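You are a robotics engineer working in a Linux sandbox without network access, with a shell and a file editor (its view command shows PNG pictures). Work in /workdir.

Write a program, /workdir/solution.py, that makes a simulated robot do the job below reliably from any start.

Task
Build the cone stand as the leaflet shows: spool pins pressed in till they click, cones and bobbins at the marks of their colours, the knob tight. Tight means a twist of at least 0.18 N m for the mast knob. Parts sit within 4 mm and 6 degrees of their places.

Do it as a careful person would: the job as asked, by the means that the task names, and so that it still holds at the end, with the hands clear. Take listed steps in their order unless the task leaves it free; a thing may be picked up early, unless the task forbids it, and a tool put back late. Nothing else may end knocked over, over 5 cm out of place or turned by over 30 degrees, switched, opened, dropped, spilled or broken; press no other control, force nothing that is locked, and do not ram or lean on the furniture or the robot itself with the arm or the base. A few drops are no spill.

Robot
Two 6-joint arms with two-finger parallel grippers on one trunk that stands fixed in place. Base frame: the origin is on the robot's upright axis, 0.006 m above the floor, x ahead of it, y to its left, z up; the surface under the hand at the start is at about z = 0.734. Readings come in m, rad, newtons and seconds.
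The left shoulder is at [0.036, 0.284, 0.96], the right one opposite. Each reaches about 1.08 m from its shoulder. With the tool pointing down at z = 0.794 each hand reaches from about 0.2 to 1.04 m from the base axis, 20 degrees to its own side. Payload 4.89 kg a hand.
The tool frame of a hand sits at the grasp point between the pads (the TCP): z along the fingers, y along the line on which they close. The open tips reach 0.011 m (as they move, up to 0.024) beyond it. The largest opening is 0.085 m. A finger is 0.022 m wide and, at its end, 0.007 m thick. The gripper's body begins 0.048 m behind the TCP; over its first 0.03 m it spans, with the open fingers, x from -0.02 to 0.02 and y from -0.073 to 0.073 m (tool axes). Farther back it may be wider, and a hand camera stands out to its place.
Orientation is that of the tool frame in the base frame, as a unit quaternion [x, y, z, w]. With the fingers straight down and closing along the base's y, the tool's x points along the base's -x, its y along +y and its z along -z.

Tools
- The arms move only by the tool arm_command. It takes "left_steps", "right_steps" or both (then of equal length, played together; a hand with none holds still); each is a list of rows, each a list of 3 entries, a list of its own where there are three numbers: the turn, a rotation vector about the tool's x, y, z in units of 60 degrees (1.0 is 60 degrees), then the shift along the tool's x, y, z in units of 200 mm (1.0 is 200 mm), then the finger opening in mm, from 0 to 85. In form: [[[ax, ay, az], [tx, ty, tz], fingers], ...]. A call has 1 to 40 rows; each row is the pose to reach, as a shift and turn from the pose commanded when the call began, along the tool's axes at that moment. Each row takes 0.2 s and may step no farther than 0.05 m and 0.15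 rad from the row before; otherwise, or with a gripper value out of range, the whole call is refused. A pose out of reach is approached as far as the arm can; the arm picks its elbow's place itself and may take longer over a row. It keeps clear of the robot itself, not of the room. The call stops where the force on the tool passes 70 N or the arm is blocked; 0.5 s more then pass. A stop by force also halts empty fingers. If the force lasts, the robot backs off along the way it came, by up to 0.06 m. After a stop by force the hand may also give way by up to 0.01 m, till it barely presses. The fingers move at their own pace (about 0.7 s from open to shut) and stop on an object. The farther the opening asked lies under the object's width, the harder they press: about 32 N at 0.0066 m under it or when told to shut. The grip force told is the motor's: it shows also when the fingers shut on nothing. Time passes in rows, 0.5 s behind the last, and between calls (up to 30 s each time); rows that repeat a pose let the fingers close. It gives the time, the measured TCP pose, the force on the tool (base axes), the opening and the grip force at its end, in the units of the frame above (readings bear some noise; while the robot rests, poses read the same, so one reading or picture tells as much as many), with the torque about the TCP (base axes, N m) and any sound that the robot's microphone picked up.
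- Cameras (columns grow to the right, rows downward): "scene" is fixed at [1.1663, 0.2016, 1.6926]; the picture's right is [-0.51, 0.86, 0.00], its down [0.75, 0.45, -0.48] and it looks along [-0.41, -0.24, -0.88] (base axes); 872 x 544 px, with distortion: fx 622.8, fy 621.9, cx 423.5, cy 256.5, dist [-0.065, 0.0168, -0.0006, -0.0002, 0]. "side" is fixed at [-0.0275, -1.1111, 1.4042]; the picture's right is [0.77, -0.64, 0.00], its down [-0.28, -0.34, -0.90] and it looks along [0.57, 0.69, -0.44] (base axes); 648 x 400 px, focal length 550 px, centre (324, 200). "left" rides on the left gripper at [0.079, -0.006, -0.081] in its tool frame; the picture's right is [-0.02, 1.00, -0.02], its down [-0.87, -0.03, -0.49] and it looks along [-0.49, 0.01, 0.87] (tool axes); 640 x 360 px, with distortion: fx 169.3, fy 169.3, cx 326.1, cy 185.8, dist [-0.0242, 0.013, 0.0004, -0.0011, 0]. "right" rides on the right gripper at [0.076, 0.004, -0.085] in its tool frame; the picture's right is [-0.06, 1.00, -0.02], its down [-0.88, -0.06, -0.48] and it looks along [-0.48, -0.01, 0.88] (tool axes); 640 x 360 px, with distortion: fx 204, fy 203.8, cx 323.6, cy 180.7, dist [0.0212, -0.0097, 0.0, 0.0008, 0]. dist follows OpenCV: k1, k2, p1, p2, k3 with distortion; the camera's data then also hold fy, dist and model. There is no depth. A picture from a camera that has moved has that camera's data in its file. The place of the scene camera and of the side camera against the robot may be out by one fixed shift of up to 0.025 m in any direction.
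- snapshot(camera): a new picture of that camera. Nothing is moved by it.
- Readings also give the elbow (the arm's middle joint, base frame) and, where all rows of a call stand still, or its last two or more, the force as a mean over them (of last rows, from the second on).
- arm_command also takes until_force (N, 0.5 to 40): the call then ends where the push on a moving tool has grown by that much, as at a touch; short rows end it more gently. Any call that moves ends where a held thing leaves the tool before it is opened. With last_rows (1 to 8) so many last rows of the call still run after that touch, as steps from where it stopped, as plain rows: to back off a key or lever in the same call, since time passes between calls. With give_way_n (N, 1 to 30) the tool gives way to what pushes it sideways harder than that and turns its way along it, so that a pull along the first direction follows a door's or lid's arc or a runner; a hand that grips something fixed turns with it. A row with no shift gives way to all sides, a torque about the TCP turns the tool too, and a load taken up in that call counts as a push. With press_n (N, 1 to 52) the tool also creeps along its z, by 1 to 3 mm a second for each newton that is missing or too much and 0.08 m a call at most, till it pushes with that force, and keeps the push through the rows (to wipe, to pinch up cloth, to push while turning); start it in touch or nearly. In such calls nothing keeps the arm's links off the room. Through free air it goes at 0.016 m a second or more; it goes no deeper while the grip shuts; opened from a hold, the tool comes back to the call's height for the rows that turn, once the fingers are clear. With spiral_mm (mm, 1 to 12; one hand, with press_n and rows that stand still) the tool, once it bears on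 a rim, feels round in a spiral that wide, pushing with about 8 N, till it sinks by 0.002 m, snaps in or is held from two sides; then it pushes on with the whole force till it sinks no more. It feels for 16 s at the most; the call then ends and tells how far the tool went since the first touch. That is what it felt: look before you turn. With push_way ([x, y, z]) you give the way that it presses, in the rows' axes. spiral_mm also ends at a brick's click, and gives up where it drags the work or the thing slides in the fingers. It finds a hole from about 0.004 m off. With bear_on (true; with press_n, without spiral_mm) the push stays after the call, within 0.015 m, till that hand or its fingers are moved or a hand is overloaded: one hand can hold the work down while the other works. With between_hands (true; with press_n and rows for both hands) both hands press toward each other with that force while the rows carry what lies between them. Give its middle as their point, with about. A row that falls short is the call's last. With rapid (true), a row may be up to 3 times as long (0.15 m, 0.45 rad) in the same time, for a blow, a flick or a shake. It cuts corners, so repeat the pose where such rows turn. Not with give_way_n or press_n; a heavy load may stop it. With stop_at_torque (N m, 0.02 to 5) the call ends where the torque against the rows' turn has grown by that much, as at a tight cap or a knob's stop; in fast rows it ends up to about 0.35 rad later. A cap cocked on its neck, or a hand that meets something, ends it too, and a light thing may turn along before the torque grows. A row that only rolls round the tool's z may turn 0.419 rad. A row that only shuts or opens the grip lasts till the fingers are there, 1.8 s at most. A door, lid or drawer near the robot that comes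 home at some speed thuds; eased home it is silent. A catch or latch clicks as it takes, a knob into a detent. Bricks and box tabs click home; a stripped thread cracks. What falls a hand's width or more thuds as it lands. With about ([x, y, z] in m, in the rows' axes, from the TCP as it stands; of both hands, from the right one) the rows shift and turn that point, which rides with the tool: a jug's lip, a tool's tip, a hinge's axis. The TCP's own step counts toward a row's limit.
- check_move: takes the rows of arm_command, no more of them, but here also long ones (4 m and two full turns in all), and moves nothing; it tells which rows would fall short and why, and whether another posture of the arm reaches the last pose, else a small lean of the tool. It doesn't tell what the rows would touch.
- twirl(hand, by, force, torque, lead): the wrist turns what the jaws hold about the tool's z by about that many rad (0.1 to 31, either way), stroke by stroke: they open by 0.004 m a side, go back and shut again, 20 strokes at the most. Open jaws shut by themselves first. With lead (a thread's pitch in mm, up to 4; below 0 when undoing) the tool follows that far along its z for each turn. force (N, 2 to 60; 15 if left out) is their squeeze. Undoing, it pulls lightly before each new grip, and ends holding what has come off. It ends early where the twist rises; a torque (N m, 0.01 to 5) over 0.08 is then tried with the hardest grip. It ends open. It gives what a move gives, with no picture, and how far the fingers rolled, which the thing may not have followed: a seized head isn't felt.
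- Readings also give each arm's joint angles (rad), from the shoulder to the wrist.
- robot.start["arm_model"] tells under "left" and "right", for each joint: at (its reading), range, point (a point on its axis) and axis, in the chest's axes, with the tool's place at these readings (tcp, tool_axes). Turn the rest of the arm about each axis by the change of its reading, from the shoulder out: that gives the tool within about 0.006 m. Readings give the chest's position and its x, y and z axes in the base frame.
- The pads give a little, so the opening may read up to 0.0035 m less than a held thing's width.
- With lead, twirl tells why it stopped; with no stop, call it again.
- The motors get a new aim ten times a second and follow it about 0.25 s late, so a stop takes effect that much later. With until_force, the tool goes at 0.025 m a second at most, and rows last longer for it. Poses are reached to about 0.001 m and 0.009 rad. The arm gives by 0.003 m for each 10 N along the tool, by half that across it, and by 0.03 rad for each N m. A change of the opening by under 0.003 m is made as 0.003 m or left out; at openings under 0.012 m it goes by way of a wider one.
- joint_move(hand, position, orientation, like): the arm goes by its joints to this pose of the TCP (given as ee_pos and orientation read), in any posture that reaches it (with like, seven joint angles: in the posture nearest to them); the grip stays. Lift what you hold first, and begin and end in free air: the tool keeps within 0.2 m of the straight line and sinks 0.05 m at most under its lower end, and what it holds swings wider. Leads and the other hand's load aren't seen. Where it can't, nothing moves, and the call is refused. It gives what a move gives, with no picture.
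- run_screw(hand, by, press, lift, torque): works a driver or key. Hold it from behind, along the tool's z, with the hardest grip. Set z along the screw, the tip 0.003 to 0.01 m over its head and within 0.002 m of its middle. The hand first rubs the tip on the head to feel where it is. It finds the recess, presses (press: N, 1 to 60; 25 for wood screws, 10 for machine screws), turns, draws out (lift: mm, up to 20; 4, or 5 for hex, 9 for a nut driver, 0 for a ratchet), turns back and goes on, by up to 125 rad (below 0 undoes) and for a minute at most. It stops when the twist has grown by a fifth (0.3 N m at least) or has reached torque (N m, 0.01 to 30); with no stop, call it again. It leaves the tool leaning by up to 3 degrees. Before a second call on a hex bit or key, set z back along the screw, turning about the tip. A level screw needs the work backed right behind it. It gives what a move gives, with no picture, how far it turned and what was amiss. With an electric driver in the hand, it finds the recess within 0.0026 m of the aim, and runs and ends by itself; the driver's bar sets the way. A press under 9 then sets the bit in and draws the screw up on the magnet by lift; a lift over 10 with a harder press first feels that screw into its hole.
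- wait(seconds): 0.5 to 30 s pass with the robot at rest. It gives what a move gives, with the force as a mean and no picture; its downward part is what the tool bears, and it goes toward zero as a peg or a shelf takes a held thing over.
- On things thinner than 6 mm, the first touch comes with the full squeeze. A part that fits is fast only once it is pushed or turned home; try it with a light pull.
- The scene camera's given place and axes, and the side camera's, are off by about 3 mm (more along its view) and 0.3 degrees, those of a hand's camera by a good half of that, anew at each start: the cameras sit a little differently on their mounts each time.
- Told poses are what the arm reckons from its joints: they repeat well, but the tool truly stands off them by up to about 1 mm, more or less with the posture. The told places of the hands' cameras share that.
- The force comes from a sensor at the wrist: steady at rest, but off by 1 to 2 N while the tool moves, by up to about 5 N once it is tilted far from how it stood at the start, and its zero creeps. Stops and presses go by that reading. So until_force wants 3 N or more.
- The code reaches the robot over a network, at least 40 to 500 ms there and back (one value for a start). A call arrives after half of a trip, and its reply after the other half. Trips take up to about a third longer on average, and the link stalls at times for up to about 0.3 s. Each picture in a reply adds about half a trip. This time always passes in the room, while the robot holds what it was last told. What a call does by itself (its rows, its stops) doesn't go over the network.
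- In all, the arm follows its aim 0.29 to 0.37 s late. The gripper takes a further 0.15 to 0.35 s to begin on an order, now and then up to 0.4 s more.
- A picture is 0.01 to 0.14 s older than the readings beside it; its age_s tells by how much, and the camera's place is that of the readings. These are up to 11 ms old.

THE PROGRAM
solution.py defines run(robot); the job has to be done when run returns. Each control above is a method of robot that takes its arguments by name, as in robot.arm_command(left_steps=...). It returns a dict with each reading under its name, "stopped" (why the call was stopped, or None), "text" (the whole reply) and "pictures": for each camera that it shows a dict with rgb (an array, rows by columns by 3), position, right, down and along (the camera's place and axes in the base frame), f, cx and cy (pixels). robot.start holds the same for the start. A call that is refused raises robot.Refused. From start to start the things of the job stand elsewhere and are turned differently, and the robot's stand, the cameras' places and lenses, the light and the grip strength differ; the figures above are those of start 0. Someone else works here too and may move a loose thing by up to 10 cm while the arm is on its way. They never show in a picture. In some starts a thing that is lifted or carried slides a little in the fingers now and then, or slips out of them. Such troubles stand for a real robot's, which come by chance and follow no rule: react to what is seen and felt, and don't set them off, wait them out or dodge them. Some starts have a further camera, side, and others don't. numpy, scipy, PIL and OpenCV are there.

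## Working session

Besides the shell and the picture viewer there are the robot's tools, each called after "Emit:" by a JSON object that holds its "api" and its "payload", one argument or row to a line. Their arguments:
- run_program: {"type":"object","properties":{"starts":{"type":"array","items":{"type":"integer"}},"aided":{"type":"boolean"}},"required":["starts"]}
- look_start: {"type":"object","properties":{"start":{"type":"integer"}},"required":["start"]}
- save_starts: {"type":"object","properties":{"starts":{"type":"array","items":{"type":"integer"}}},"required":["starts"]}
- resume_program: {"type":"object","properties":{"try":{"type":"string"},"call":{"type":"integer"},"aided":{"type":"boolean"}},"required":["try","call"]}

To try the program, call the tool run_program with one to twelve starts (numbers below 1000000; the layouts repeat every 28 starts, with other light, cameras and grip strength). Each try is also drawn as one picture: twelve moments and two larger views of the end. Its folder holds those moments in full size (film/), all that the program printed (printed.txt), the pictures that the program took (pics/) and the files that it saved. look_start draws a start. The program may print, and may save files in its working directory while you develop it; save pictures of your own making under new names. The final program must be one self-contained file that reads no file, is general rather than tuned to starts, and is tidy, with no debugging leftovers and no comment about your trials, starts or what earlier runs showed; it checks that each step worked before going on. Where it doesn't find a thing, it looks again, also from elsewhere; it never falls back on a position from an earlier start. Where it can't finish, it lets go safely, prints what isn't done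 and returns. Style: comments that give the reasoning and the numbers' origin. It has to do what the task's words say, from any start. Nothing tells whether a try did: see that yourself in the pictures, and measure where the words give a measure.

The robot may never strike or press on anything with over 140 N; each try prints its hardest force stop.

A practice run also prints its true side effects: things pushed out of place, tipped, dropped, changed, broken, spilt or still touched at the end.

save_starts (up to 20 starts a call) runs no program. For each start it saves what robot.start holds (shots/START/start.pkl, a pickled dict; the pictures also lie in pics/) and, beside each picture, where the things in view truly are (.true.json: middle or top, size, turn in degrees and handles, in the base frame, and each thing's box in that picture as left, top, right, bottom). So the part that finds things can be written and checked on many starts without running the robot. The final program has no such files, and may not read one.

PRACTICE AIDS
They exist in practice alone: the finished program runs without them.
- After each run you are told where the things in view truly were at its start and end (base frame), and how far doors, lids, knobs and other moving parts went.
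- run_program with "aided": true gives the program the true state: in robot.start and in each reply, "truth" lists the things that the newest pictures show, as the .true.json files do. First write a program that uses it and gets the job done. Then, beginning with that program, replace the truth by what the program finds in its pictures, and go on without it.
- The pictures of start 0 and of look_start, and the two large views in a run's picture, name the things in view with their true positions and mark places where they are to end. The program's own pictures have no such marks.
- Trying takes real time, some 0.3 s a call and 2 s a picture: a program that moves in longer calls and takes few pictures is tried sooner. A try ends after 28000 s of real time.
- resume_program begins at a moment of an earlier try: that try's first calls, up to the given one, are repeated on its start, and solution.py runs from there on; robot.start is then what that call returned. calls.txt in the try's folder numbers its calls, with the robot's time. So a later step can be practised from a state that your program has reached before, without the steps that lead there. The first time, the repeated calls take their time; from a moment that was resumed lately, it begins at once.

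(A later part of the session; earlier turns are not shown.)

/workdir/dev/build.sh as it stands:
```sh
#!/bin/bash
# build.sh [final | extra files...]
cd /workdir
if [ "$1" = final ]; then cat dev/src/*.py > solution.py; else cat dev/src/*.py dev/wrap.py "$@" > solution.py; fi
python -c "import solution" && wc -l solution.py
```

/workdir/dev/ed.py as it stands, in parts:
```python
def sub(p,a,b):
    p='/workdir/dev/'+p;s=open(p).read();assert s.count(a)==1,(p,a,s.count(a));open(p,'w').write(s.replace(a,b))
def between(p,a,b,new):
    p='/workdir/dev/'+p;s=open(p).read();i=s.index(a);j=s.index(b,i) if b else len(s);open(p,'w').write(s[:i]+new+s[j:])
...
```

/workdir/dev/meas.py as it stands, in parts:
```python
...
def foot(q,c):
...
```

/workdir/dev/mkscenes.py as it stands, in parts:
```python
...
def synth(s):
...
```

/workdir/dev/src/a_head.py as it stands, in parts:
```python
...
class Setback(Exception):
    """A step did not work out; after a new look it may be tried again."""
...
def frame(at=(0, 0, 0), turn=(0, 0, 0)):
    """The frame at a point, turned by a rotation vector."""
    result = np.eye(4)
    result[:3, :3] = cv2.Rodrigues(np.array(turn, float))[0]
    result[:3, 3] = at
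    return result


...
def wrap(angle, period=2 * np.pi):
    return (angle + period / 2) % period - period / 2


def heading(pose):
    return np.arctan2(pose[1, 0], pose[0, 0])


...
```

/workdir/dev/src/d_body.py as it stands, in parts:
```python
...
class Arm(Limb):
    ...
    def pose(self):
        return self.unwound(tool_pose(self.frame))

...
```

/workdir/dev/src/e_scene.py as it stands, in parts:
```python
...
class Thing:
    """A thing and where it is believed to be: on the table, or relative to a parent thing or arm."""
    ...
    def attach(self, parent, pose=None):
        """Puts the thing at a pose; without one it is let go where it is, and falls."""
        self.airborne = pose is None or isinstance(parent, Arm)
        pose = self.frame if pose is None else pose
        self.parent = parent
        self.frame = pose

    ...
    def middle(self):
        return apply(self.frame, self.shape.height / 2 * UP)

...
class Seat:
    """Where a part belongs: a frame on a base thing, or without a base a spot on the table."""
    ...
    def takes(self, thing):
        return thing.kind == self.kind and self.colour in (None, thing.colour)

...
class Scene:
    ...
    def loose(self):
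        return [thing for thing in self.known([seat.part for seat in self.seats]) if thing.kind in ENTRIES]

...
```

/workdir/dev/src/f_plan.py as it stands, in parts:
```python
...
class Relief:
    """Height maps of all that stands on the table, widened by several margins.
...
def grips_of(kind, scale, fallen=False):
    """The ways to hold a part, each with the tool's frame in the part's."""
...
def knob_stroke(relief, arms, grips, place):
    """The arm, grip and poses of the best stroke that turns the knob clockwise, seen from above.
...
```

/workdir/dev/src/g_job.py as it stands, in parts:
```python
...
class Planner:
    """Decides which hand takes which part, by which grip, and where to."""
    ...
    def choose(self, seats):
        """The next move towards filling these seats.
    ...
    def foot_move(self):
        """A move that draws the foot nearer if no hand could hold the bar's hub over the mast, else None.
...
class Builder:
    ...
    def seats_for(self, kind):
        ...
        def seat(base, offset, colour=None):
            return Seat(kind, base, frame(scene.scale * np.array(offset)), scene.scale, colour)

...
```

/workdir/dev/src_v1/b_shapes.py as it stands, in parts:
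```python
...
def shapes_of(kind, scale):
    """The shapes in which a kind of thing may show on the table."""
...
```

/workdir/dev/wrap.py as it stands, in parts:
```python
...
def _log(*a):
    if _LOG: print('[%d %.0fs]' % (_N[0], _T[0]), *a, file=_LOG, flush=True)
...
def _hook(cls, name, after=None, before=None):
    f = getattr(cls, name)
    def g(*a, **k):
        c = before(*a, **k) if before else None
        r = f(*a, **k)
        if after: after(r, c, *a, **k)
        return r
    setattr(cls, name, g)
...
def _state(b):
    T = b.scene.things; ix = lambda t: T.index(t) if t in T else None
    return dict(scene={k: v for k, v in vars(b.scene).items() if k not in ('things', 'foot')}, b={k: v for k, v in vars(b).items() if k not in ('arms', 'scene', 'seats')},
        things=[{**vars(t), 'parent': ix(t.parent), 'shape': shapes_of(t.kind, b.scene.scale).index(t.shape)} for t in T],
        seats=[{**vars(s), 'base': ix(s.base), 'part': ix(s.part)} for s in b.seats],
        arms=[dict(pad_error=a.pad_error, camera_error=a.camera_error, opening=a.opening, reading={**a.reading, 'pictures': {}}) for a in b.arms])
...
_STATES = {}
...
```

```bash
cd /workdir && cat dev/src/g_job.py
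```

```text
# ---------------------------------------------------------------- choosing what to do

Move = namedtuple("Move", "cost arm part grip pose seat")


class Planner:
    """Decides which hand takes which part, by which grip, and where to."""

    # What setting a part down on the way costs, in the units of the grips' costs.
    STOPOVER = 2

    def __init__(self, scene, arms):
        self.scene, self.arms = scene, arms
        # The ground that the kit is laid out on is surely on the table.
        places = np.array([part.middle[:2] for part in scene.loose()])
        self.ground = np.array([places.min(0), places.max(0)])

    def pickups(self, part, grips):
        relief = Relief(self.scene, [part])
        return [stations(relief, arm, part, grips, part.frame) for arm in self.arms]

    def deliveries(self, part, grips, seat):
        """As pickups, for a part that is already in its seat, so that the fingers have room to let go."""
        scene, ghost = copy.copy(self.scene), Thing(part.kind, None, part.shape)
        ghost.frame = seat.frame()
        scene.things = [ghost if thing is part else thing for thing in scene.things]
        relief = Relief(scene, [ghost, seat.base])
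        return [stations(relief, arm, part, grips, seat.frame(), seat.depth) for arm in self.arms]

    def best_move(self, part, grips, pickups, deliveries, seat):
        moves = []
        for arm, (fetch, poses), (bring, _) in zip(self.arms, pickups, deliveries):
            costs = fetch + bring + [grip.cost for grip in grips]
            moves.append(Move(costs.min(), arm, part, grips[costs.argmin()], poses[costs.argmin()], seat))
        return min(moves, key=lambda move: move.cost)

    def gaps(self, ignored):
        """A function that tells for points how far they are from all other things, seen from above."""
        relief = Relief(self.scene, ignored)
        gaps = Relief.CELL * ndimage.distance_transform_edt(relief.maps[1] <= self.scene.table + 0.5)
        return lambda points: gaps[tuple(np.moveaxis(relief.cells(points), -1, 0))]

    def free_spots(self, part, near, standing=True, lying=False):
        """Clear places on the table for a part, turned in several ways."""
        gaps, spots = self.gaps([part]), []
        grid = np.array([(x, y, 0) for x, y in itertools.product(*map(np.arange, *self.ground, (25, 25)))])
        ways = [((0, 0), yaw) for yaw in range(0, PERIODS.get(part.kind, 1), 30) if standing]
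        ways += [(FALLEN[part.kind][0], yaw) for yaw in range(90, 271, 45) if lying]
        for angles, yaw in ways:
            rest = frame(turn=yaw * DEG * UP) @ resting(part.shape, self.scene.table, *angles)
            outlines = grid[:, None] + apply(rest, part.shape.surface[::5])
            room = gaps(outlines).min(1)
            costs = norm(grid[:, :2] - near[:2], axis=1) - 3 * np.minimum(room, 60)
            costs[(room < 8) | (outlines[..., 0].min(1) < self.ground[0, 0] - 40)] = np.inf
            for _ in range(4 if len(ways) == 1 else 1):
                if costs.min() < np.inf:
                    spots.append(Seat(part.kind, None, frame(grid[costs.argmin()]) @ rest))
                    costs[norm(grid - grid[costs.argmin()], axis=1) < 90] = np.inf
        return spots

    def choose(self, seats):
        """The next move towards filling these seats.

        The seat that is hardest to get at comes first, while its neighbours are empty; but a
        fallen part goes before all others, as it may be in their way.
        """
        parts = [part for part in self.scene.loose() if any(seat.takes(part) for seat in seats)]
        fallen = [part for part in parts if not upright(part.frame)]
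        for group in filter(None, (fallen, [part for part in parts if part not in fallen])):
            grips = grips_of(seats[0].kind, self.scene.scale, group is fallen)
            pickups = {part: self.pickups(part, grips) for part in group}
            deliveries = {seat: self.deliveries(next(filter(seat.takes, group)), grips, seat)
                          for seat in seats if any(map(seat.takes, group))}
            effort = [grip.cost for grip in grips]
            for seat in sorted(deliveries, key=lambda seat: -min((costs + effort).min() for costs, _ in deliveries[seat])):
                fitting = {part: pickups[part] for part in group if seat.takes(part)}
                moves = [self.best_move(part, grips, fitting[part], deliveries[seat], seat) for part in fitting]
                if min(move.cost for move in moves) > 2 * self.STOPOVER:
                    moves += self.detours(fitting, grips, deliveries[seat], group is fallen)
                if min(move.cost for move in moves) < BLOCKED:
                    return min(moves, key=lambda move: move.cost)
        return self.clearing_move([part.middle for part in parts] + [seat.frame()[:3, 3] for seat in seats])

    def detours(self, pickups, grips, deliveries, lying):
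        """Moves that set a part down where it can be taken anew, also by the other hand, once or twice."""
        part = next(iter(pickups))
        # Both arms reach the front of the table between them. Pins and mast would not stand safely.
        spots = self.free_spots(part, np.array([self.ground[0, 0] + 80, 0]), part.kind not in ("pin", "mast"), lying)
        stops = [self.deliveries(part, grips, spot) for spot in spots]

        def leg(start, end):
            return self.best_move(part, grips, start, end, None).cost + self.STOPOVER

        direct = [leg(stop, deliveries) for stop in stops]
        onward = [min(own, *[leg(stop, other) + rest for other, rest in zip(stops, direct)]) for stop, own in zip(stops, direct)]
        return [move._replace(cost=move.cost + rest) for spot, stop, rest in zip(spots, stops, onward)
                for move in [self.best_move(each, grips, pickups[each], stop, spot) for each in pickups]]

    def clearing_move(self, places):
        """Takes the loose part that is nearest to one of these places out of the way."""
        def distance(part):
            return min(norm((part.middle - place)[:2]) or np.inf for place in places)

        for part in sorted(self.scene.loose(), key=distance):
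            if distance(part) < 130 and part.kind not in ("pin", "mast"):
                grips = grips_of(part.kind, self.scene.scale, not upright(part.frame))
                pickups = self.pickups(part, grips)
                moves = [self.best_move(part, grips, pickups, self.deliveries(part, grips, spot), spot)
                         for spot in self.free_spots(part, part.middle)
                         if min(norm(spot.local[:2, 3] - place[:2]) for place in places) > 130]
                if moves and min(move.cost for move in moves) < BLOCKED:
                    return min(moves, key=lambda move: move.cost)
        raise Setback("no hand can get at the next part or its place")

    def foot_move(self):
        """A move that draws the foot nearer if no hand could hold the bar's hub over the mast, else None.

        It stays inside the 50 mm and 30 degrees by which a thing may be out of place.
        """
        foot, scale = self.scene.foot, self.scene.scale
        holds = np.array([frame(turn=spin * UP) @ grip.frame for grip in grips_of("bar", scale) if grip.cost < 2 for spin in (0, np.pi)])
        head = frame(scale * np.r_[SOCKET, PLATE_TOP + MAST_SHOULDER + ENTRIES["bar"][0]] + HOVER * UP)

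        def spare(pose):
            return max(arm.posture(tool_pose(pose @ head @ holds))[0].max() for arm in self.arms)

        if spare(foot.frame) > 12:
            return None
        gaps = self.gaps([foot] + [seat.part for seat in self.scene.seats])
        steps = itertools.product(range(-40, 1, 10), range(-30, 31, 10), range(-24, 25, 6))
        goals = [(nudged(foot.frame, (x, y, 0, turn * DEG)), np.hypot(x, y) + 2 * abs(turn)) for x, y, turn in steps if np.hypot(x, y) < 42]
        rated = [(min(spare(goal), 35) - size / 10, goal) for goal, size in goals if gaps(apply(goal, foot.shape.surface)).min() > 0]
        if not rated:
            return None
        seat, grips = Seat("foot", None, max(rated, key=lambda entry: entry[0])[1]), grips_of("foot", scale)
        pickups = self.pickups(foot, grips)
        move = self.best_move(foot, grips, pickups, pickups, seat)
        return move if move.cost < BLOCKED else None

    def holding_pose(self, arm, seat):
        """The best pose of the hand with its part in a seat, as the part sits in the fingers now, or None."""
        grip = arm.grip._replace(frame=inv(arm.held.local))
        costs, poses = stations(Relief(self.scene, [seat.base]), arm, arm.held, [grip], seat.frame(), seat.depth - 8)
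        return poses[0] if costs[0] < BLOCKED else None


# ---------------------------------------------------------------- the job

def search_pattern(step):
    """Offsets along and across the pads that leave no gap of a step, the likeliest first.

    The pads centre a part between them, so it is more often off along them.
    """
    i, j = np.mgrid[-6:7, -4:5].reshape(2, -1)
    offsets = step * np.c_[i + j % 2 / 2, 0.87 * j]
    return offsets[np.argsort(norm(offsets * (1, 1.5), axis=1), kind="stable")[1:45]]


class Builder:
    """Carries out the leaflet's steps and checks each of them."""

    # The knob's thread is M5, 0.8 mm a turn. Half as much again as the task's 0.18 N m leaves room for the sensor's noise.
    LEAD = 0.8 / (2 * np.pi)
    TIGHT = 0.27

    def __init__(self, robot):
        self.arms = [Arm(robot, "left"), Arm(robot, "right")]
        self.scene = Scene()
        self.planner = self.move = None
        self.marks = {}
        self.overviews = self.jams = 0
        self.tight = False

    # ------------------------------------------------------------ getting about and looking

    def travel(self, arm, goal):
        """Takes a hand to a goal. Only one arm is ever out over the table."""
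        for mover, aim in [(other, other.rest) for other in self.arms if other is not arm] + [(arm, goal)]:
            if mover is arm or norm(mover.pose[:3] - aim[:3]) > 20:
                if self.scene.things:
                    mover.move(route(Relief(self.scene), mover, aim))
                else:
                    above = raised(mover.pose, max(aim[2] - mover.pose[2], 0))
                    mover.move([*straight(mover.pose, above), *straight(above, aim), aim])

    def overview(self):
        """Pictures of the whole table from 280 mm up, well above the mast; each time from other angles."""
        views, yaw = [], (0, 1, -1)[self.overviews % 3]
        self.overviews += 1
        for arm, tracks in zip(self.arms, ((400, 110), (-540, -200))):
            for y, row in zip(tracks, ((570, 720, 860), (860, 720, 570))):
                for x in row:
                    self.travel(arm, arm.drawn_in(np.array([[x + 60 * abs(yaw), y, 1020.0, yaw, 0]]))[0])
                    views.append(arm.look(wide=True))
        return views

    def look_round(self, arm, target, angles, distance):
        """Pictures of a place from several (yaw, lean) in degrees, reckoned from the arm's own direction."""
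        relief, views = Relief(self.scene), []
        bearing = np.arctan2(*(target - arm.shoulder)[1::-1])
        for yaw, lean in angles:
            self.travel(arm, vantage(relief, arm, target, bearing + yaw * DEG, lean * DEG, distance))
            views.append(arm.look(wide=True))
        return views

    def survey(self):
        """Finds all things, calibrates the cameras and reads the colours of the foot's marks."""
        scene = self.scene
        views = self.overview()
        scene.discover(views)
        self.find_lost()
        for arm in self.arms:
            views = views + self.look_round(arm, scene.foot.middle, ((130, -25), (70, 0), (0, 15), (-70, -20), (-130, 0)), 230)
        scene.calibrate(self.arms, views)
        self.marks = {"bobbin": scene.colours_of_marks(views, PEGS, 12.4, ("pink", "purple")),
                      "cone": scene.colours_of_marks(views, DOTS, 3, ("red", "yellow", "green", "blue"))}
        self.planner = Planner(scene, self.arms)
        return True

    def find_lost(self):
        """Looks for lost things round their last places, then all over the table."""
        scene = self.scene

        def missing():
            return [thing for thing in scene.things if thing.lost and thing.kind in (*ENTRIES, "foot")]

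        for thing in scene.things:
            if thing.lost and thing.local is not None:
                place = np.r_[thing.middle[:2], scene.table] if thing.airborne else thing.middle
                arm = min(self.arms, key=lambda arm: norm(place - arm.shoulder) + norm(place - arm.pose[:3]))
                views = self.look_round(arm, place, ((0, -16), (70, 8), (-70, 8)), 290)
                scene.find_lost(views, Sweep(views), everywhere=False)
        if missing():
            views = self.overview()
            scene.find_lost(views, Sweep(views), everywhere=True)
        if missing():
            raise Setback(f"the {missing()[0]} is not to be seen")
        # What is only in the way goes on being avoided where it was last seen.
        for thing in scene.things:
            if thing.lost and thing.local is not None:
                thing.lost, thing.alarms = False, thing.alarms + 1

    def glance(self, arm):
        view = arm.look()
        self.scene.refresh(view)
        return view

    def insist_on_known(self):
        for thing in self.scene.things:
            if thing.lost and thing.local is not None:
                raise Setback(f"the {thing} is not where it was")

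    # ------------------------------------------------------------ picking and placing

    def grasp(self, move):
        """Looks at the part from just above it, lowers the fingers round it by feel and shuts them."""
        arm, part, grip, planned = move.arm, move.part, move.grip, move.part.frame
        rise = headroom(part.shape, planned, move.pose, grip)
        arm.opening = min(arm.opening, grip.opening)
        self.travel(arm, raised(move.pose, rise))
        arm.fingers(grip.opening)
        view = self.glance(arm)
        # A pin is best placed by its rack.
        anchor = part.parent or part
        seen = self.scene.sight(anchor, [view], 1.2)
        anchor.lost |= seen.merit < GONE and seen.share > 0.3 and anchor.alarms < 2
        self.insist_on_known()
        if seen.merit > FOUND and seen.share > 0.3:
            anchor.frame = seen.frame
        pose = arm.unwound(tool_pose(part.frame @ inv(planned) @ tool_frame(move.pose)))
        if arm.feel([raised(pose, rise - HOVER + 8)], pose, 7, 6):
            short = arm.pose[2] - pose[2]
            if short > 2.5:
                part.lost = True
                arm.lift(rise - short)
                raise Setback(f"the fingers met something {short:.0f} mm short of the {part}")
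            # A touch of the tips on the table in the last bit is no harm; they are eased off it.
            arm.feel([], raised(arm.pose, 0.8), 7, 1)
        arm.fingers(0)
        # The pads give, so the opening reads up to 3.5 mm under a held thing's width.
        if abs(arm.width - grip.width) > 4:
            width, part.lost = arm.width, True
            arm.fingers(grip.opening)
            arm.lift(rise)
            raise Setback(f"the fingers shut to {width:.0f} mm on the {part}, not to {grip.width:.0f}")
        return pose, rise

    def pick(self, move):
        arm = move.arm
        pose, rise = self.grasp(move)
        # The pads centre and square the part; along them it stays where it was.
        off = frame(apply(inv(arm.frame), pose[:3]) * (1, 0, 1), (0, arm.pose[4] - pose[4], 0))
        move.part.attach(arm, arm.frame @ off @ inv(move.grip.frame))
        arm.held, arm.grip = move.part, move.grip
        arm.lift(rise)

    def check_grip(self, arm, view):
        """Sees whether the held part has sagged in the fingers.

        One picture can't tell a slide downward from one along the pads, so the likelier one is
        taken. Only the bar is long enough to show a swing, and a bright pin shows too little.
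        """
        part = arm.held
        pivot = view.tool @ frame(pad_middle(arm.width))

        def sagged(values, _=None):
            return frame(-values[0] * UP) @ pivot @ frame((0, values[1], 0), (0, values[2], 0)) @ inv(pivot) @ part.frame

        still, loose = (fit(part.shape, sagged, spread, [view], self.scene.blockers(part), play=0.05)
                        for spread in ((0.3, 0.3, 1e-4), (5, 0.3, 0.08 if part.kind == "bar" else 1e-4)))
        if part.kind != "pin" and loose.score > max(still.score + 0.15, GONE) and loose.values[0] > -2:
            part.frame = sagged(loose.values)

    def place(self, arm, seat):
        part, scene = arm.held, self.scene
        holding = self.planner.holding_pose(arm, seat)
        if holding is None:
            raise Jam(f"the {part} cannot be brought to its place as it is held")
        turned = inv(seat.frame()) @ tool_frame(holding) @ part.local
        turn = min(symmetries(part.shape, part.kind), key=lambda each: norm((each - turned)[:3, :3]))
        entry = apply(inv(turn), (0, 0, 0))
        shift = np.zeros(3)

        def aim(rise):
            goal = seat.frame(rise) @ turn @ inv(part.local)
            return shifted(arm.unwound(tool_pose(goal, apply(part.local, entry))), shift)

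        self.travel(arm, aim(seat.depth + HOVER))
        view = self.glance(arm)
        self.check_grip(arm, view)
        self.insist_on_known()
        # The arm stands up to 1 mm off its told pose; a good view of the foot from here shows by how much.
        seen = scene.sight(scene.foot, [view], 0.4)
        if seat.base and seen.merit > FOUND and seen.share > 0.4:
            shift = (seen.frame @ inv(scene.foot.frame) @ seat.frame() - seat.frame())[:3, 3]
        gap = self.thread_in(arm, seat, aim)
        arm.held = None
        part.attach(seat.base, seat.frame(gap * (part.kind == "knob" and bool(seat.base))) @ (turn if upright(turn) else np.eye(4)))
        arm.fingers(arm.grip.opening)
        arm.lift(headroom(part.shape, part.frame, arm.pose, arm.grip))
        if seat.base:
            self.confirm(seat, part, self.glance(arm))

    def thread_in(self, arm, seat, aim):
        """Lowers the held part into its seat by feel; where it stops short, it hops a little aside and tries again."""
        part, home = arm.held, aim(0)
        # Short rows keep a touch light, as the arm runs on for 0.3 s after it.
        pace = max((seat.depth + 10) / 25, 1.2)
        ahead, across = circle(1, 0, count=4)[:2] @ frame(turn=home[3] * UP)[:3, :3].T
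        level, centre, dodge, pattern = np.inf, np.zeros(3), np.zeros(3), []
        stops = [aim(seat.depth + 6)]
        arm.clicked = False
        while True:
            arm.feel(stops, shifted(aim(-4), dodge), 5, pace)
            gap = arm.pose[2] - home[2]
            # A pin that has sagged in the fingers meets its catch as early as another meets the rim.
            if seat.base and part.kind == "pin" and (gap < seat.threaded or level == np.inf):
                self.press_pin(arm, home, (16, 26, 38) if gap < seat.threaded else (16,))
                if arm.clicked:
                    return 0
                if gap < seat.threaded:
                    break
            elif gap < seat.threaded:
                return gap
            if gap < level - 4:
                # The first rim, or a lower one, as the bar meets first the mast's stud and then its tenon.
                level, centre, pattern = gap, dodge, list(search_pattern(ENTRIES[part.kind][2]))
            if not (pattern and seat.base):
                break
            stops = [shifted(aim(level + 3), dodge)]
            dodge = centre + pattern.pop(0) @ (ahead, across)
            stops.append(shifted(aim(level + 3), dodge))
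        arm.lift(home[2] + seat.depth + HOVER - arm.pose[2])
        raise Jam(f"the {part} stops {gap:.0f} mm short of its seat")

    @staticmethod
    def press_pin(arm, home, forces):
        """Pushes ever harder till the click is heard. The arm gives by 0.3 mm a newton."""
        for force in forces:
            if not arm.clicked:
                arm.feel([], raised(arm.pose, home[2] - arm.pose[2] - 0.3 * force - 2), force, 1.5)

    def confirm(self, seat, part, view):
        """Checks in a picture that a part is down in its seat; a pin's click has told that already."""
        seen = self.scene.sight(part, [view], (0.4, 0.4, 3, 0.01, 0.005, 0.005))
        if part.kind != "pin" and not (seen.merit > GONE and seat.holds(seen.frame)):
            part.attach(None, part.frame)
            part.lost = True
            raise Setback(f"the {part} is not to be seen in its seat")
        seat.part = part

    def set_down(self, arm):
        """Puts the held part on a free spot of the table."""
        for spot in self.planner.free_spots(arm.held, arm.pose):
            if self.planner.holding_pose(arm, spot) is not None:
                return self.place(arm, spot)
        raise Setback(f"there is no room to set the {arm.held} down")

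    # ------------------------------------------------------------ the leaflet's steps

    def seats_for(self, kind):
        scene = self.scene

        def seat(base, offset, colour=None):
            return Seat(kind, base, frame(scene.scale * np.array(offset)), scene.scale, colour)

        pins, masts = ([each.part for each in scene.seats if each.kind == post] for post in ("pin", "mast"))
        if kind == "bobbin":
            return [seat(scene.foot, (*at, PLATE_TOP), colour) for at, colour in zip(PEGS, self.marks[kind])]
        if kind == "pin":
            return [seat(scene.foot, (*at, PLATE_TOP)) for at in BOSSES]
        if kind == "holder":
            return [seat(pin, (0, 0, BOSS_TOP - PLATE_TOP)) for pin in pins]
        if kind == "cone":
            return [seat(pin, (0, 0, BOSS_TOP + 4 - PLATE_TOP), colour) for pin, colour in zip(pins, self.marks[kind])]
        if kind == "mast":
            return [seat(scene.foot, (*SOCKET, PLATE_TOP))]
        return [seat(masts[0], (0, 0, MAST_SHOULDER + 12 * (kind == "knob")))]

    def advance(self):
        """Brings one part to its seat, or nearer to it. True once no seat is empty."""
        self.find_lost()
        for seat, part in itertools.product(self.scene.seats, self.scene.loose()):
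            # What has fallen into its seat stays there, but a pin is still to be pressed.
            if not seat.part and seat.takes(part) and seat.holds(part.frame) and part.kind != "pin":
                part.attach(seat.base, part.frame if part.kind == "knob" else seat.frame())
                seat.part = part
        empty = [seat for seat in self.scene.seats if not seat.part]
        if not empty:
            return True
        if not any(arm.held for arm in self.arms):
            self.move = self.planner.choose(empty)
            self.jams = 0
            self.pick(self.move)
        try:
            self.place(self.move.arm, self.move.seat)
        except Jam:
            # After a second jam the part is taken anew, as it may sit otherwise than is believed.
            self.jams += 1
            if self.jams > 1:
                self.set_down(self.move.arm)
            raise
        return False

    def draw_foot_near(self):
        """Slides the foot by its socket where the mast would otherwise stand out of reach."""
        self.find_lost()
        move = self.planner.foot_move()
        if move:
            arm, foot = move.arm, move.part
            pose, rise = self.grasp(move)
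            goal = tool_pose(move.seat.frame() @ inv(foot.frame) @ tool_frame(pose))
            goal[3] = pose[3] + wrap(goal[3] - pose[3])
            foot.frame, foot.lost = move.seat.frame(), True
            arm.move(np.linspace(pose, goal, 20))
            arm.fingers(move.grip.opening)
            arm.lift(rise)
        return True

    def tighten(self):
        """Runs the knob down stroke by stroke, and turns it on slowly till the wrist feels the twist."""
        self.find_lost()
        scene, seat = self.scene, self.scene.seats[-1]
        relief = Relief(scene, [each.part for each in scene.seats[-3:]])
        # The pads stay 1.5 mm higher than on the table, so that they never rub on the bar.
        arm, grip, stroke = knob_stroke(relief, self.arms, grips_of("knob", scene.scale), seat.frame(1.5))
        stroke[:, 2] += self.LEAD * (stroke[:, 3] - stroke[-1, 3])
        middle = len(stroke) // 2
        self.travel(arm, raised(stroke[middle], 20 + HOVER))
        arm.fingers(grip.opening)
        if arm.feel([raised(stroke[middle], 25)], stroke[middle], 7, 5):
            raise Setback("the fingers met something beside the knob")
        turned = 0.0
        # The stud has thread for less than 16 turns.
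        while not self.tight and turned < 13 / self.LEAD:
            arm.move([*stroke[stroke[:, 3] > arm.pose[3]][::-1], stroke[0]])
            arm.fingers(0)
            if abs(arm.width - grip.width) > 4:
                break
            if arm.move(stroke[1:], stop_at_torque=0.12):
                self.tight = self.nip_up(arm, stroke)
            turned += stroke[0, 3] - arm.pose[3]
            arm.fingers(grip.opening)
        arm.lift(20 + HOVER)
        knob, seat.part = seat.part, None
        knob.frame = seat.frame()
        self.confirm(seat, knob, self.glance(arm))
        return self.tight

    def nip_up(self, arm, stroke):
        for _ in range(30):
            yaw = arm.pose[3] - 0.03
            if yaw < stroke[-1, 3]:
                return False
            arm.move([np.array([np.interp(-yaw, -stroke[:, 3], column) for column in stroke.T])] * 2, stop_at_torque=1)
            if arm.torque[2] > self.TIGHT:
                return True
        return False

    @staticmethod
    def keep_at(step, tries):
        """Repeats a step till it is done; after a setback the next try begins with a new look."""
        reason = "the step does not come to an end"
        for _ in range(tries):
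            try:
                if step():
                    return
            except Setback as setback:
                reason = str(setback)
                print("Setback:", reason)
        raise Setback(reason)

    def build(self):
        self.keep_at(self.survey, 3)
        for kind in ENTRIES:
            # The foot is drawn near while it is light, and once the holders are out of its way.
            if kind == "cone":
                self.keep_at(self.draw_foot_near, 3)
            seats = self.seats_for(kind)
            self.scene.seats += seats
            self.keep_at(self.advance, 8 + 3 * len(seats))
        self.keep_at(lambda: self.advance() and self.tighten(), 5)

    def withdraw(self):
        """Sets down whatever is still held and takes both hands away from the table."""
        for arm in self.arms:
            if arm.held:
                self.set_down(arm)
        self.travel(self.arms[0], self.arms[0].rest)
        return True

    def undone(self):
        seated = [seat.part for seat in self.scene.seats]
        parts = [f"{thing} not placed" for thing in self.scene.things if thing.kind in ENTRIES and thing not in seated]
        return (parts if self.scene.things else ["no part placed"]) + ["knob not tightened"] * (not self.tight)


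def run(robot):
    builder = Builder(robot)
    for stage in (builder.build, lambda: builder.keep_at(builder.withdraw, 3)):
        try:
            stage()
        except Setback as setback:
            print("Stopped:", setback)
    print("Not done: " + ", ".join(builder.undone()) if builder.undone() else "The cone stand is built.")
```

```bash
cd /workdir && cat dev/wrap.py; echo ------; cat dev/lib.py; echo ------; cat dev/mkscenes.py; echo -----; cat dev/plantest.py; echo -----; cat dev/pics.py; echo ----; cat dev/ed.py
```

```text
# ======== development wrapper (not part of the final program)
import pickle, time, os, traceback, resource
np.set_printoptions(precision=2, suppress=True, linewidth=200)
_LOG = None; _N = [0]; _REC = []; _T = [0.0]; _TRUTH = [[]]
def _log(*a):
    if _LOG: print('[%d %.0fs]' % (_N[0], _T[0]), *a, file=_LOG, flush=True)
class _Robot:
    def __init__(s, r): s.r = r; s.start = r.start; s.Refused = r.Refused
    def __getattr__(s, name):
        def call(**kw):
            _N[0] += 1; o = getattr(s.r, name)(**kw); _T[0] = o.get('time_s', _T[0]); _TRUTH[0] = o.get('truth') or _TRUTH[0]
            _REC.append((_N[0], name, kw, {**o, 'pictures': {c: {k: v for k, v in p.items() if k != 'rgb'} for c, p in o['pictures'].items()}}))
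            opt = {k: v for k, v in kw.items() if 'steps' not in k}
            if name != 'snapshot' and (opt or o['stopped'] or o.get('heard')):
                sd = 'left' if 'left_steps' in kw else 'right'
                _log('  cmd', opt, (o['stopped'] or '-')[-110:][:45], o.get('heard') or '', 'z', o[sd + '_ee_pos'][2], 'F', o[sd + '_force'], 'Tz', o[sd + '_torque'][2], 'w', o[sd + '_gripper_width'])
            return o
        return call
_NAMES = dict(foot='foot', bar='bar', pin='pin', holder='holder', cone='thread cone', mast='mast', bobbin='bobbin', knob='knob')
def _terr(t, pose=None):
    m = apply(t.frame if pose is None else pose, t.shape.height / 2 * UP)
    d = [(m - 1e3 * np.array(u['centre']), u['tilt']) for u in _TRUTH[0] if _NAMES.get(t.kind, '?') in u['name']]
    if not d: return ''
    e, tl = min(d, key=lambda e: norm(e[0])); return 'ERR %s tilt %s' % (e.round(1), tl)
def _hook(cls, name, after=None, before=None):
    f = getattr(cls, name)
    def g(*a, **k):
        c = before(*a, **k) if before else None
        r = f(*a, **k)
        if after: after(r, c, *a, **k)
        return r
    setattr(cls, name, g)
_fit = fit; _FITS = []
def fit(*a, **k):
    m = _fit(*a, **k); _FITS.append(m); del _FITS[:-6]; return m
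_SEEN = []
def _ms(m): return '%s s%.2f sh%.2f' % (m.values, m.score, m.share)
_hook(Scene, 'sight', lambda r, c, s, t, *a, **k: _SEEN.append((t, r, None if t.local is None else r.frame[:3, 3] - t.frame[:3, 3])))
def _clear(*a, **k): _SEEN.clear()
_hook(Scene, 'refresh', lambda r, c, s, v: _log('  refresh', *['%s %d/%d/%.1f' % (t.kind[:3], 100 * x.merit, 100 * x.share, norm(d)) for t, x, d in _SEEN if x.share > .2], 'foot', _terr(s.foot), *['MISSED %s' % t for t in r]), _clear)
def _all(r, c, s, *a, **k): _log('things', *['%s %s;' % (t, 'LOST' if t.lost else _terr(t)[4:] or t.frame[:3, 3].round()) for t in s.things if c is None or t in c], 'cpu %.0f' % time.process_time())
_hook(Scene, 'find_lost', _all, lambda s, *a, **k: [t for t in s.things if t.lost])
def _cal(r, c, s, arms, v):
    _log('CAL table %.1f scale %.4f' % (s.table, s.scale), *[(a.camera_error[:3, 3], 1e3 * Rotation.from_matrix(a.camera_error[:3, :3]).as_rotvec(), a.pad_error[:3, 3]) for a in arms]); _all(r, None, s)
_hook(Scene, 'calibrate', _cal)
def _state(b):
    T = b.scene.things; ix = lambda t: T.index(t) if t in T else None
    return dict(scene={k: v for k, v in vars(b.scene).items() if k not in ('things', 'foot')}, b={k: v for k, v in vars(b).items() if k not in ('arms', 'scene', 'seats')},
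        things=[{**vars(t), 'parent': ix(t.parent), 'shape': shapes_of(t.kind, b.scene.scale).index(t.shape)} for t in T],
        seats=[{**vars(s), 'base': ix(s.base), 'part': ix(s.part)} for s in b.seats],
        arms=[dict(pad_error=a.pad_error, camera_error=a.camera_error, opening=a.opening, reading={**a.reading, 'pictures': {}}) for a in b.arms])
def _restore(b, d):
    vars(b.scene).update(d['scene']); vars(b).update(d['b']); T = b.scene.things = [Thing.__new__(Thing) for _ in d['things']]; b.scene.foot = T[0]; g = lambda i: None if i is None else T[i]
    for t, e in zip(T, d['things']): vars(t).update(e, parent=g(e['parent']), shape=shapes_of(e['kind'], b.scene.scale)[e['shape']])
    b.seats = [Seat.__new__(Seat) for _ in d['seats']]
    for s, e in zip(b.seats, d['seats']): vars(s).update(e, base=g(e['base']), part=g(e['part']))
    for a, e in zip(b.arms, d['arms']): vars(a).update(e)
_STATES = {}
def _keep(b, *a, **k): _STATES[_N[0]] = copy.deepcopy(_state(b))
_hook(Builder, 'choose', lambda m, c, b, s: _log('MOVE %s %s cost %.1f yaw %.0f lean %.0f grip %s -> %s %s cpu %.0f' % (m.arm.side, m.part, m.cost, m.pose[3] / DEG, m.pose[4] / DEG, m.grip.frame[:3, 3].round(), m.seat.base, m.seat.frame()[:3, 3].round(), time.process_time())), _keep)
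_hook(Builder, 'pick', lambda r, c, b, m: _log('  picked w %.1f of %.1f merit %.2f' % (m.arm.width, m.grip.width, _SEEN[-1][1].merit), _terr(m.part, _SEEN[-1][1].frame)))
_hook(Builder, 'check_grip', lambda r, c, b, a, v: _log('  grip', *map(_ms, _FITS[-2:]), _terr(a.held)))
_hook(Arm, 'settle', lambda r, c, a, p, q: _log('  settle n', _N[0] - c, (apply(a.frame, q) - apply(tool_frame(p), q)).round(2)) if _N[0] - c > 2 else 0, lambda *a: _N[0])
_hook(Builder, 'thread_in', lambda r, c, b, a, s: _log('  THREAD %s calls %d gap %.1f' % (s.kind, _N[0] - c, a.held.frame[2, 3] - s.frame()[2, 3])), lambda *a: _N[0])
_hook(Builder, 'confirm', lambda r, c, b, s, p, v: _log('  confirm', p, *['m%.2f sh%.2f %s t%.1f' % (x.merit, x.share, d, tilt(x.frame) / DEG) for t, x, d in _SEEN], _terr(p)), _clear)
_init = Setback.__init__
Setback.__init__ = lambda s, *a: (_init(s, *a), _log('SETBACK', *a))[0]
_run = run
def run(robot):
    global _LOG
    _LOG = open('log.txt', 'w'); t0 = time.time(); _log(os.getcwd(), os.cpu_count(), os.path.exists('/workdir/dev'))
    try: _run(_Robot(robot))
    except Exception: print(traceback.format_exc()[-900:]); _log(traceback.format_exc())
    finally:
        _log('END cpu %.0f real %.0f rss %d' % (time.process_time(), time.time() - t0, resource.getrusage(0).ru_maxrss / 1e3))
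        pickle.dump(dict(start=robot.start, rec=_REC, states=_STATES), open('rec.pkl', 'wb'))
------
import sys,glob,pickle,time
sys.path.insert(0,'/workdir/dev')
for _f in sorted(glob.glob('/workdir/dev/src/*.py')): exec(compile(open(_f).read(),_f,'exec'))
from mont import mont
np.set_printoptions(precision=2,suppress=True,linewidth=170)
def rawview(p,side=None):
    C=np.eye(4);C[:3,:3]=Rotation.from_matrix(np.array([p['right'],p['down'],p['along']]).T).as_matrix();C[:3,3]=np.array(p['position'])*1e3
    return View(p,C,side)
def overlay(v,items,size=None,gamma=.7,pad=12,blockers=()):
    U=[Trace(sh,lambda x,vv:T,np.zeros(1),v,blockers).pixels for sh,T in items]
    im=(255*(v.rgb[:,:,::-1]/255)**gamma).astype(np.uint8);A=np.vstack(U) if U else np.zeros((0,2))
    if size and len(A): lo=A.min(0)-pad;hi=A.max(0)+pad;k=min(np.array(size)/(hi-lo));lo=(lo+hi)/2-np.array(size)/2/k
    else: lo=np.zeros(2);k=size[0]/v.size[0] if size else 1;size=size or tuple(v.size)
    im=cv2.warpAffine(im,np.array([[k,0,-k*lo[0]],[0,k,-k*lo[1]]]),tuple(int(a) for a in size),flags=cv2.INTER_CUBIC)
    for u in (A-lo)*k:
        x,y=int(round(u[0])),int(round(u[1]))
        if k>1.5: cv2.circle(im,(x,y),1,(0,255,255),-1)
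        elif 0<=x<size[0] and 0<=y<size[1]: im[y,x]=(0,0,255)
    return im
def old(s,tags=('survey',)):
    P=pickle.load(open(f'/workdir/runs/006_start{s}/pics.pkl','rb'));V=[];T=[]
    for tag,cam,p,o,tr in P:
        if tag in tags and cam!='scene':
            V.append(View(p,told_camera(p),cam,[x.moved(told_tool(o,cam)) for x in finger_solids(o[cam+'_gripper_width']*1e3)]))
        if tag=='survey':
            for t in tr:
                if not any(u['name']==t['name'] and norm(np.array(u['centre'])-t['centre'])<.003 for u in T): T.append(t)
    return V,T
NAMES=dict(foot='foot',bar='bar',pin='pin',holder='holder',cone='thread cone',mast='mast',bobbin='bobbin')
def terr(t,T):
    d=[norm(t.middle[:2]-1e3*np.array(u['centre'][:2])) for u in T if NAMES.get(t.kind,'?') in u['name']]
    return min(d) if d else -1
def report(S,V,T):
    out=[]
    for t in S.things:
        if t.lost: out.append(f'{t}:LOST');continue
        b=S.blockers(t);sc=fit(t.shape,lambda x,v:nudged(t.frame,x),(.01,.01),V,b,0).score if len(t.shape.lines) else 0
        out.append('%s %d/%d:%.0f'%(t.kind[:3],sc*100,100*likeness(t.shape,t.frame,t.colour,V,b),terr(t,T)))
    return ' '.join(out).replace('/100','').replace(':-1','')
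import os,re
class Done(BaseException): pass
class Replay:
    """Plays back a recorded try."""
    class Refused(Exception): pass
    def __init__(s,d):
        s.d=d=glob.glob(f'/workdir/runs/{d}')[0];R=pickle.load(open(d+'/rec.pkl','rb'));s.start=R['start'];s.rec=R['rec'];s.states=R['states'];s.i=0
        files=[f for f in sorted(glob.glob(d+'/pics/*.png'),key=lambda f:int(os.path.basename(f).split('_')[0])) if not os.path.basename(f).startswith('000')]
        s.files=dict(zip([r[0] for r in s.rec if r[1]=='snapshot'],files))
    def reply(s,i):
        n,name,kw,o=s.rec[i]
        if name=='snapshot':
            o={**o,'pictures':{c:{**p,'rgb':cv2.imread(s.files[n])[:,:,::-1].copy()} for c,p in o['pictures'].items()}}
        return o
    def __getattr__(s,name):
        def call(**kw):
            if s.i>=len(s.rec): raise Done()
            if name=='snapshot':
                while s.i<len(s.rec) and s.rec[s.i][1]!=name: s.i+=1
                if s.i>=len(s.rec): raise Done()
            elif s.rec[s.i][1]=='snapshot':
                j=s.i
                while s.rec[j][1]=='snapshot': j-=1
                return s.reply(j)
            s.i+=1;return s.reply(s.i-1)
        return call
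_w=open('/workdir/dev/wrap.py').read();exec(_w[_w.index('def _state'):_w.index('_STATES = {}')])
------
# synthetic scenes for planner tests (exec after lib.py)
from m2 import truth
LEAF={0:(997,-158),4:(973,-216),5:(1106,-100),7:(1029,30),9:(1036,-163),10:(1030,-8),11:(987,-172),12:(1018,-201),13:(1007,-23),14:(1055,-179),16:(991,-63),17:(1001,-12),18:(1049,-103),19:(1047,-154),20:(972,-82),21:(1047,-189),22:(1054,-79),23:(1069,-159),27:(988,-92)}
class R: pass
def synth(s):
    r=R();r.start=pickle.load(open(f'shots/{s}/start.pkl','rb'));B=Builder(r);S=B.scene;T=truth(s);g=lambda n:[t for t in T if n in t['name']]
    f=g('foot')[0];k=S.scale=f['size'][0]/.310;S.table=f['foot_top_z'][0]*1e3
    S.things=[Thing(kd,c,shapes_of(kd,S.scale)[0]) for kd,c in INVENTORY];S.foot=S.things[0]
    for kind,name in dict(foot='foot',bar='bar',holder='holder',cone='thread cone',mast='mast',bobbin='bobbin').items():
        for t,u in zip(S.all(kind),g(name)): t.frame=frame(1e3*np.array(u['centre'])-t.shape.height/2*UP,u['yaw']*DEG*UP)
    S.foot.local[2,3]=S.table;one=lambda n:S.all(n)[0];m=one('mast').middle
    P=sorted([1e3*np.array(u['centre']) for u in g('pin')],key=lambda p:norm(p-m));d=unit((P[-1]-P[0])*(1,1,0)) if len(P)>1 else unit((P[0]-m)*(1,1,0))
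    one('rack').frame=frame(np.r_[(P[-1]-85*k*d)[:2],S.table],np.arctan2(d[1],d[0])*UP)
    for t,sl in zip(S.all('pin'),RACK_PINS): t.parent,t.local=one('rack'),frame(k*np.array(sl))
    b=one('bar');one('cradle').frame=frame(np.r_[b.middle[:2] if b.frame[2,3]>S.table+3 else (800,700),S.table],heading(b.frame)*UP)
    one('leaflet').frame=frame((*LEAF.get(s,S.foot.middle[:2]+(180,0)),S.table));one('carton').frame=frame((1250,600,S.table))
    o=np.vstack([apply(t.frame,t.shape.surface)[:,:2] for t in S.things if t.local is not None and t.kind not in('leaflet','carton')])
    at=max([(660,S.foot.middle[1]+y) for y in range(-150,151,30)],key=lambda p:norm(o-p,axis=1).min());one('knob').frame=frame((*at,S.table))
    for t in S.things: t.lost=t.local is None
    B.marks={'bobbin':['pink','purple'],'cone':['red','yellow','green','blue']}
    pl=np.array([p.middle[:2] for p in B.loose()]);B.ground=np.array([pl.min(0),pl.max(0)])
    return B
-----
exec(open('/workdir/dev/lib.py').read());exec(open('/workdir/dev/mkscenes.py').read())
for s in map(int,sys.argv[1:]):
    B=synth(s);S=B.scene;out=['%d %s'%(s,[str(t) for t in S.things if t.lost] or '')];t0=time.time()
    for kind in ENTRIES:
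        seats=B.seats_for(kind);B.seats+=seats;n=0
        while not all(x.part for x in seats):
            n+=1;todo=[x for x in seats if not x.part]
            try:
                if n>12: raise Setback()
                m=B.choose(todo)
            except Setback:
                out.append('**%s FAIL**'%kind)
                for x in todo: p=[t for t in B.loose() if x.takes(t)][0];p.attach(x.base,x.frame());x.part=p
                break
            if m.cost>2 or not m.seat.base: out.append('%s:%s%s c%.1f l%.0f%s'%(m.arm.side[0],m.part.kind,'' if m.seat.base else '>T',m.cost,m.pose[4]/DEG,' x%.0f'%m.grip.frame[0,3] if kind=='bar' else ''))
            m.part.attach(m.seat.base,m.seat.frame());m.seat.part=m.part
    print(' | '.join(out),flush=True)
-----
# pics.py run crop call...   montage of the program's pictures
exec(open('/workdir/dev/lib.py').read())
r=Replay(sys.argv[1]);k=float(sys.argv[2]);ims=[]
for n in sys.argv[3:]:
    n=min(r.files,key=lambda m:abs(m-int(n)));im=cv2.imread(r.files[n]);im=(255*(im/255)**.7).astype(np.uint8)
    if k>1:
        w,h=int(320/k),int(320/k);im=cv2.resize(im[max(150-h//2,0):max(150-h//2,0)+h,320-w//2:320+w//2],(320,320),interpolation=cv2.INTER_CUBIC)
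    cv2.putText(im,str(n),(3,14),0,.5,(0,255,255));ims.append(im)
c=min(len(ims),4 if k>1 else 2)
while len(ims)%c: ims.append(0*ims[0])
cv2.imwrite('/workdir/v/m.png',np.vstack([np.hstack(ims[i:i+c]) for i in range(0,len(ims),c)]))
----
def sub(p,a,b):
    p='/workdir/dev/'+p;s=open(p).read();assert s.count(a)==1,(p,a,s.count(a));open(p,'w').write(s.replace(a,b))
def between(p,a,b,new):
    p='/workdir/dev/'+p;s=open(p).read();i=s.index(a);j=s.index(b,i) if b else len(s);open(p,'w').write(s[:i]+new+s[j:])
A,B,C,D,E,F,G=['src/'+n+'.py' for n in 'a_head b_shapes c_vision d_body e_scene f_plan g_job'.split()]
```

```bash
cd /workdir && cat > /tmp/e1.py <<'EOF'
exec(open('/workdir/dev/ed.py').read())
W='wrap.py'
sub(W,", *['MISSED %s' % t for t in r]), _clear)",", *['MISSED %s' % t for t in s.things if t.lost and t.local is not None]), _clear)")
between(W,"def _state(b):","_STATES = {}",'''def _state(b):
    T = b.scene.things; ix = lambda t: T.index(t) if t in T else None
    return dict(scene={k: v for k, v in vars(b.scene).items() if k not in ('things', 'foot', 'seats', 'first_views')},
        b={k: v for k, v in vars(b).items() if k not in ('arms', 'scene', 'planner', 'move')}, ground=b.planner.ground,
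        things=[{**vars(t), 'parent': ix(t.parent), 'shape': shapes_of(t.kind, b.scene.scale).index(t.shape)} for t in T],
        seats=[{**vars(s), 'base': ix(s.base), 'part': ix(s.part)} for s in b.scene.seats],
        arms=[dict(pad_error=a.pad_error, camera_error=a.camera_error, opening=a.opening, reading={**a.reading, 'pictures': {}}) for a in b.arms])
def _restore(b, d):
    vars(b.scene).update(d['scene']); vars(b).update(d['b']); T = b.scene.things = [Thing.__new__(Thing) for _ in d['things']]; b.scene.foot = T[0]; g = lambda i: None if i is None else T[i]
    for t, e in zip(T, d['things']): vars(t).update({'alarms': 0, 'airborne': False, **e}, parent=g(e['parent']), shape=shapes_of(e['kind'], b.scene.scale)[e['shape']])
    b.scene.seats = [Seat.__new__(Seat) for _ in d['seats']]
    for s, e in zip(b.scene.seats, d['seats']): vars(s).update(e, base=g(e['base']), part=g(e['part']))
    for a, e in zip(b.arms, d['arms']): vars(a).update(e)
    b.planner = Planner.__new__(Planner); vars(b.planner).update(scene=b.scene, arms=b.arms, ground=d.get('ground'))
''')
between(W,"def _keep(","_hook(Builder, 'pick'",'''_B = [None]
_hook(Builder, '__init__', lambda r, c, b, *a: _B.__setitem__(0, b))
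def _keep(*a, **k):
    if not any(arm.held for arm in _B[0].arms): _STATES[_N[0]] = copy.deepcopy(_state(_B[0]))
def _mv(m, *a):
    if m: _log('MOVE %s %s cost %.1f yaw %.0f lean %.0f grip %s -> %s %s cpu %.0f' % (m.arm.side, m.part, m.cost, m.pose[3] / DEG, m.pose[4] / DEG, m.grip.frame[:3, 3].round(), m.seat.base, m.seat.frame()[:3, 3].round(), time.process_time()))
_hook(Planner, 'choose', _mv, _keep)
_hook(Planner, 'foot_move', _mv, _keep)
_hook(Builder, 'tighten', lambda r, *a: _log('TIGHT', r), _keep)
''')
between(W,"_hook(Arm, 'settle'","_hook(Builder, 'confirm'",'''_hook(Builder, 'thread_in', lambda r, c, b, a, s, aim: _log('  THREAD %s calls %d gap %.1f' % (s.kind, _N[0] - c, a.pose[2] - aim(0)[2])), lambda *a: _N[0])
''')
sub('mkscenes.py',"    pl=np.array([p.middle[:2] for p in B.loose()]);B.ground=np.array([pl.min(0),pl.max(0)])","    B.planner=Planner(S,B.arms)")
open('/workdir/dev/plantest.py','w').write('''exec(open('/workdir/dev/lib.py').read());exec(open('/workdir/dev/mkscenes.py').read())
for s in map(int,sys.argv[1:]):
    B=synth(s);S=B.scene;out=['%d %s'%(s,[str(t) for t in S.things if t.lost] or '')];t0=time.time()
    for kind in ENTRIES:
        if kind=='cone':
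            m=B.planner.foot_move()
            if m:
                d=m.seat.frame()[:3,3]-S.foot.frame[:3,3];out.append('FOOT %s %s turn %.0f c%.1f l%.0f'%(m.arm.side[0],d.round(),wrap(heading(m.seat.frame())-heading(S.foot.frame))/DEG,m.cost,m.pose[4]/DEG));S.foot.frame=m.seat.frame()
        seats=B.seats_for(kind);S.seats+=seats;n=0
        while not all(x.part for x in seats):
            n+=1;todo=[x for x in seats if not x.part]
            try:
                if n>12: raise Setback()
                m=B.planner.choose(todo)
            except Setback:
                out.append('**%s FAIL**'%kind)
                for x in todo: p=[t for t in S.loose() if x.takes(t)][0];p.attach(x.base,x.frame());x.part=p
                break
            if m.cost>3 or not m.seat.base or kind=='bar': out.append('%s:%s%s c%.1f l%.0f%s'%(m.arm.side[0],m.part.kind,'' if m.seat.base else '>T',m.cost,m.pose[4]/DEG,' x%.0f'%m.grip.frame[0,3] if kind=='bar' else ''))
            m.part.attach(m.seat.base,m.seat.frame());m.seat.part=m.part
    try:
        a,g,st=knob_stroke(Relief(S,[e.part for e in S.seats[-3:]]),B.arms,grips_of('knob',S.scale),S.seats[-1].frame(1.5));out.append('K %s span %.0f l%.0f'%(a.side[0],np.ptp(st[:,3])/DEG,st[0,4]/DEG))
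    except Setback: out.append('**KNOB FAIL**')
    print(' | '.join(out),'%.0fs'%(time.time()-t0),flush=True)
''')
EOF
python /tmp/e1.py && dev/build.sh && export OMP_NUM_THREADS=1 OPENBLAS_NUM_THREADS=1 && (python dev/plantest.py 19 0 & python dev/plantest.py 3 6; wait)
```

```text
1994 solution.py
19  | l:cone>T c2.7 l-18 | **bar FAIL** | K r span 91 l24 20s
3  | r:holder c3.3 l42 | l:bar>T c12.1 l-18 x4 | l:bar c9.5 l-42 x71 | K l span 91 l24 23s
0  | r:bar c1.2 l-24 x6 | K r span 339 l0 18s
6  | r:holder c3.8 l-42 | l:bar>T c2.1 l0 x0 | r:bar c0.1 l0 x0 | K r span 332 l0 22s
```

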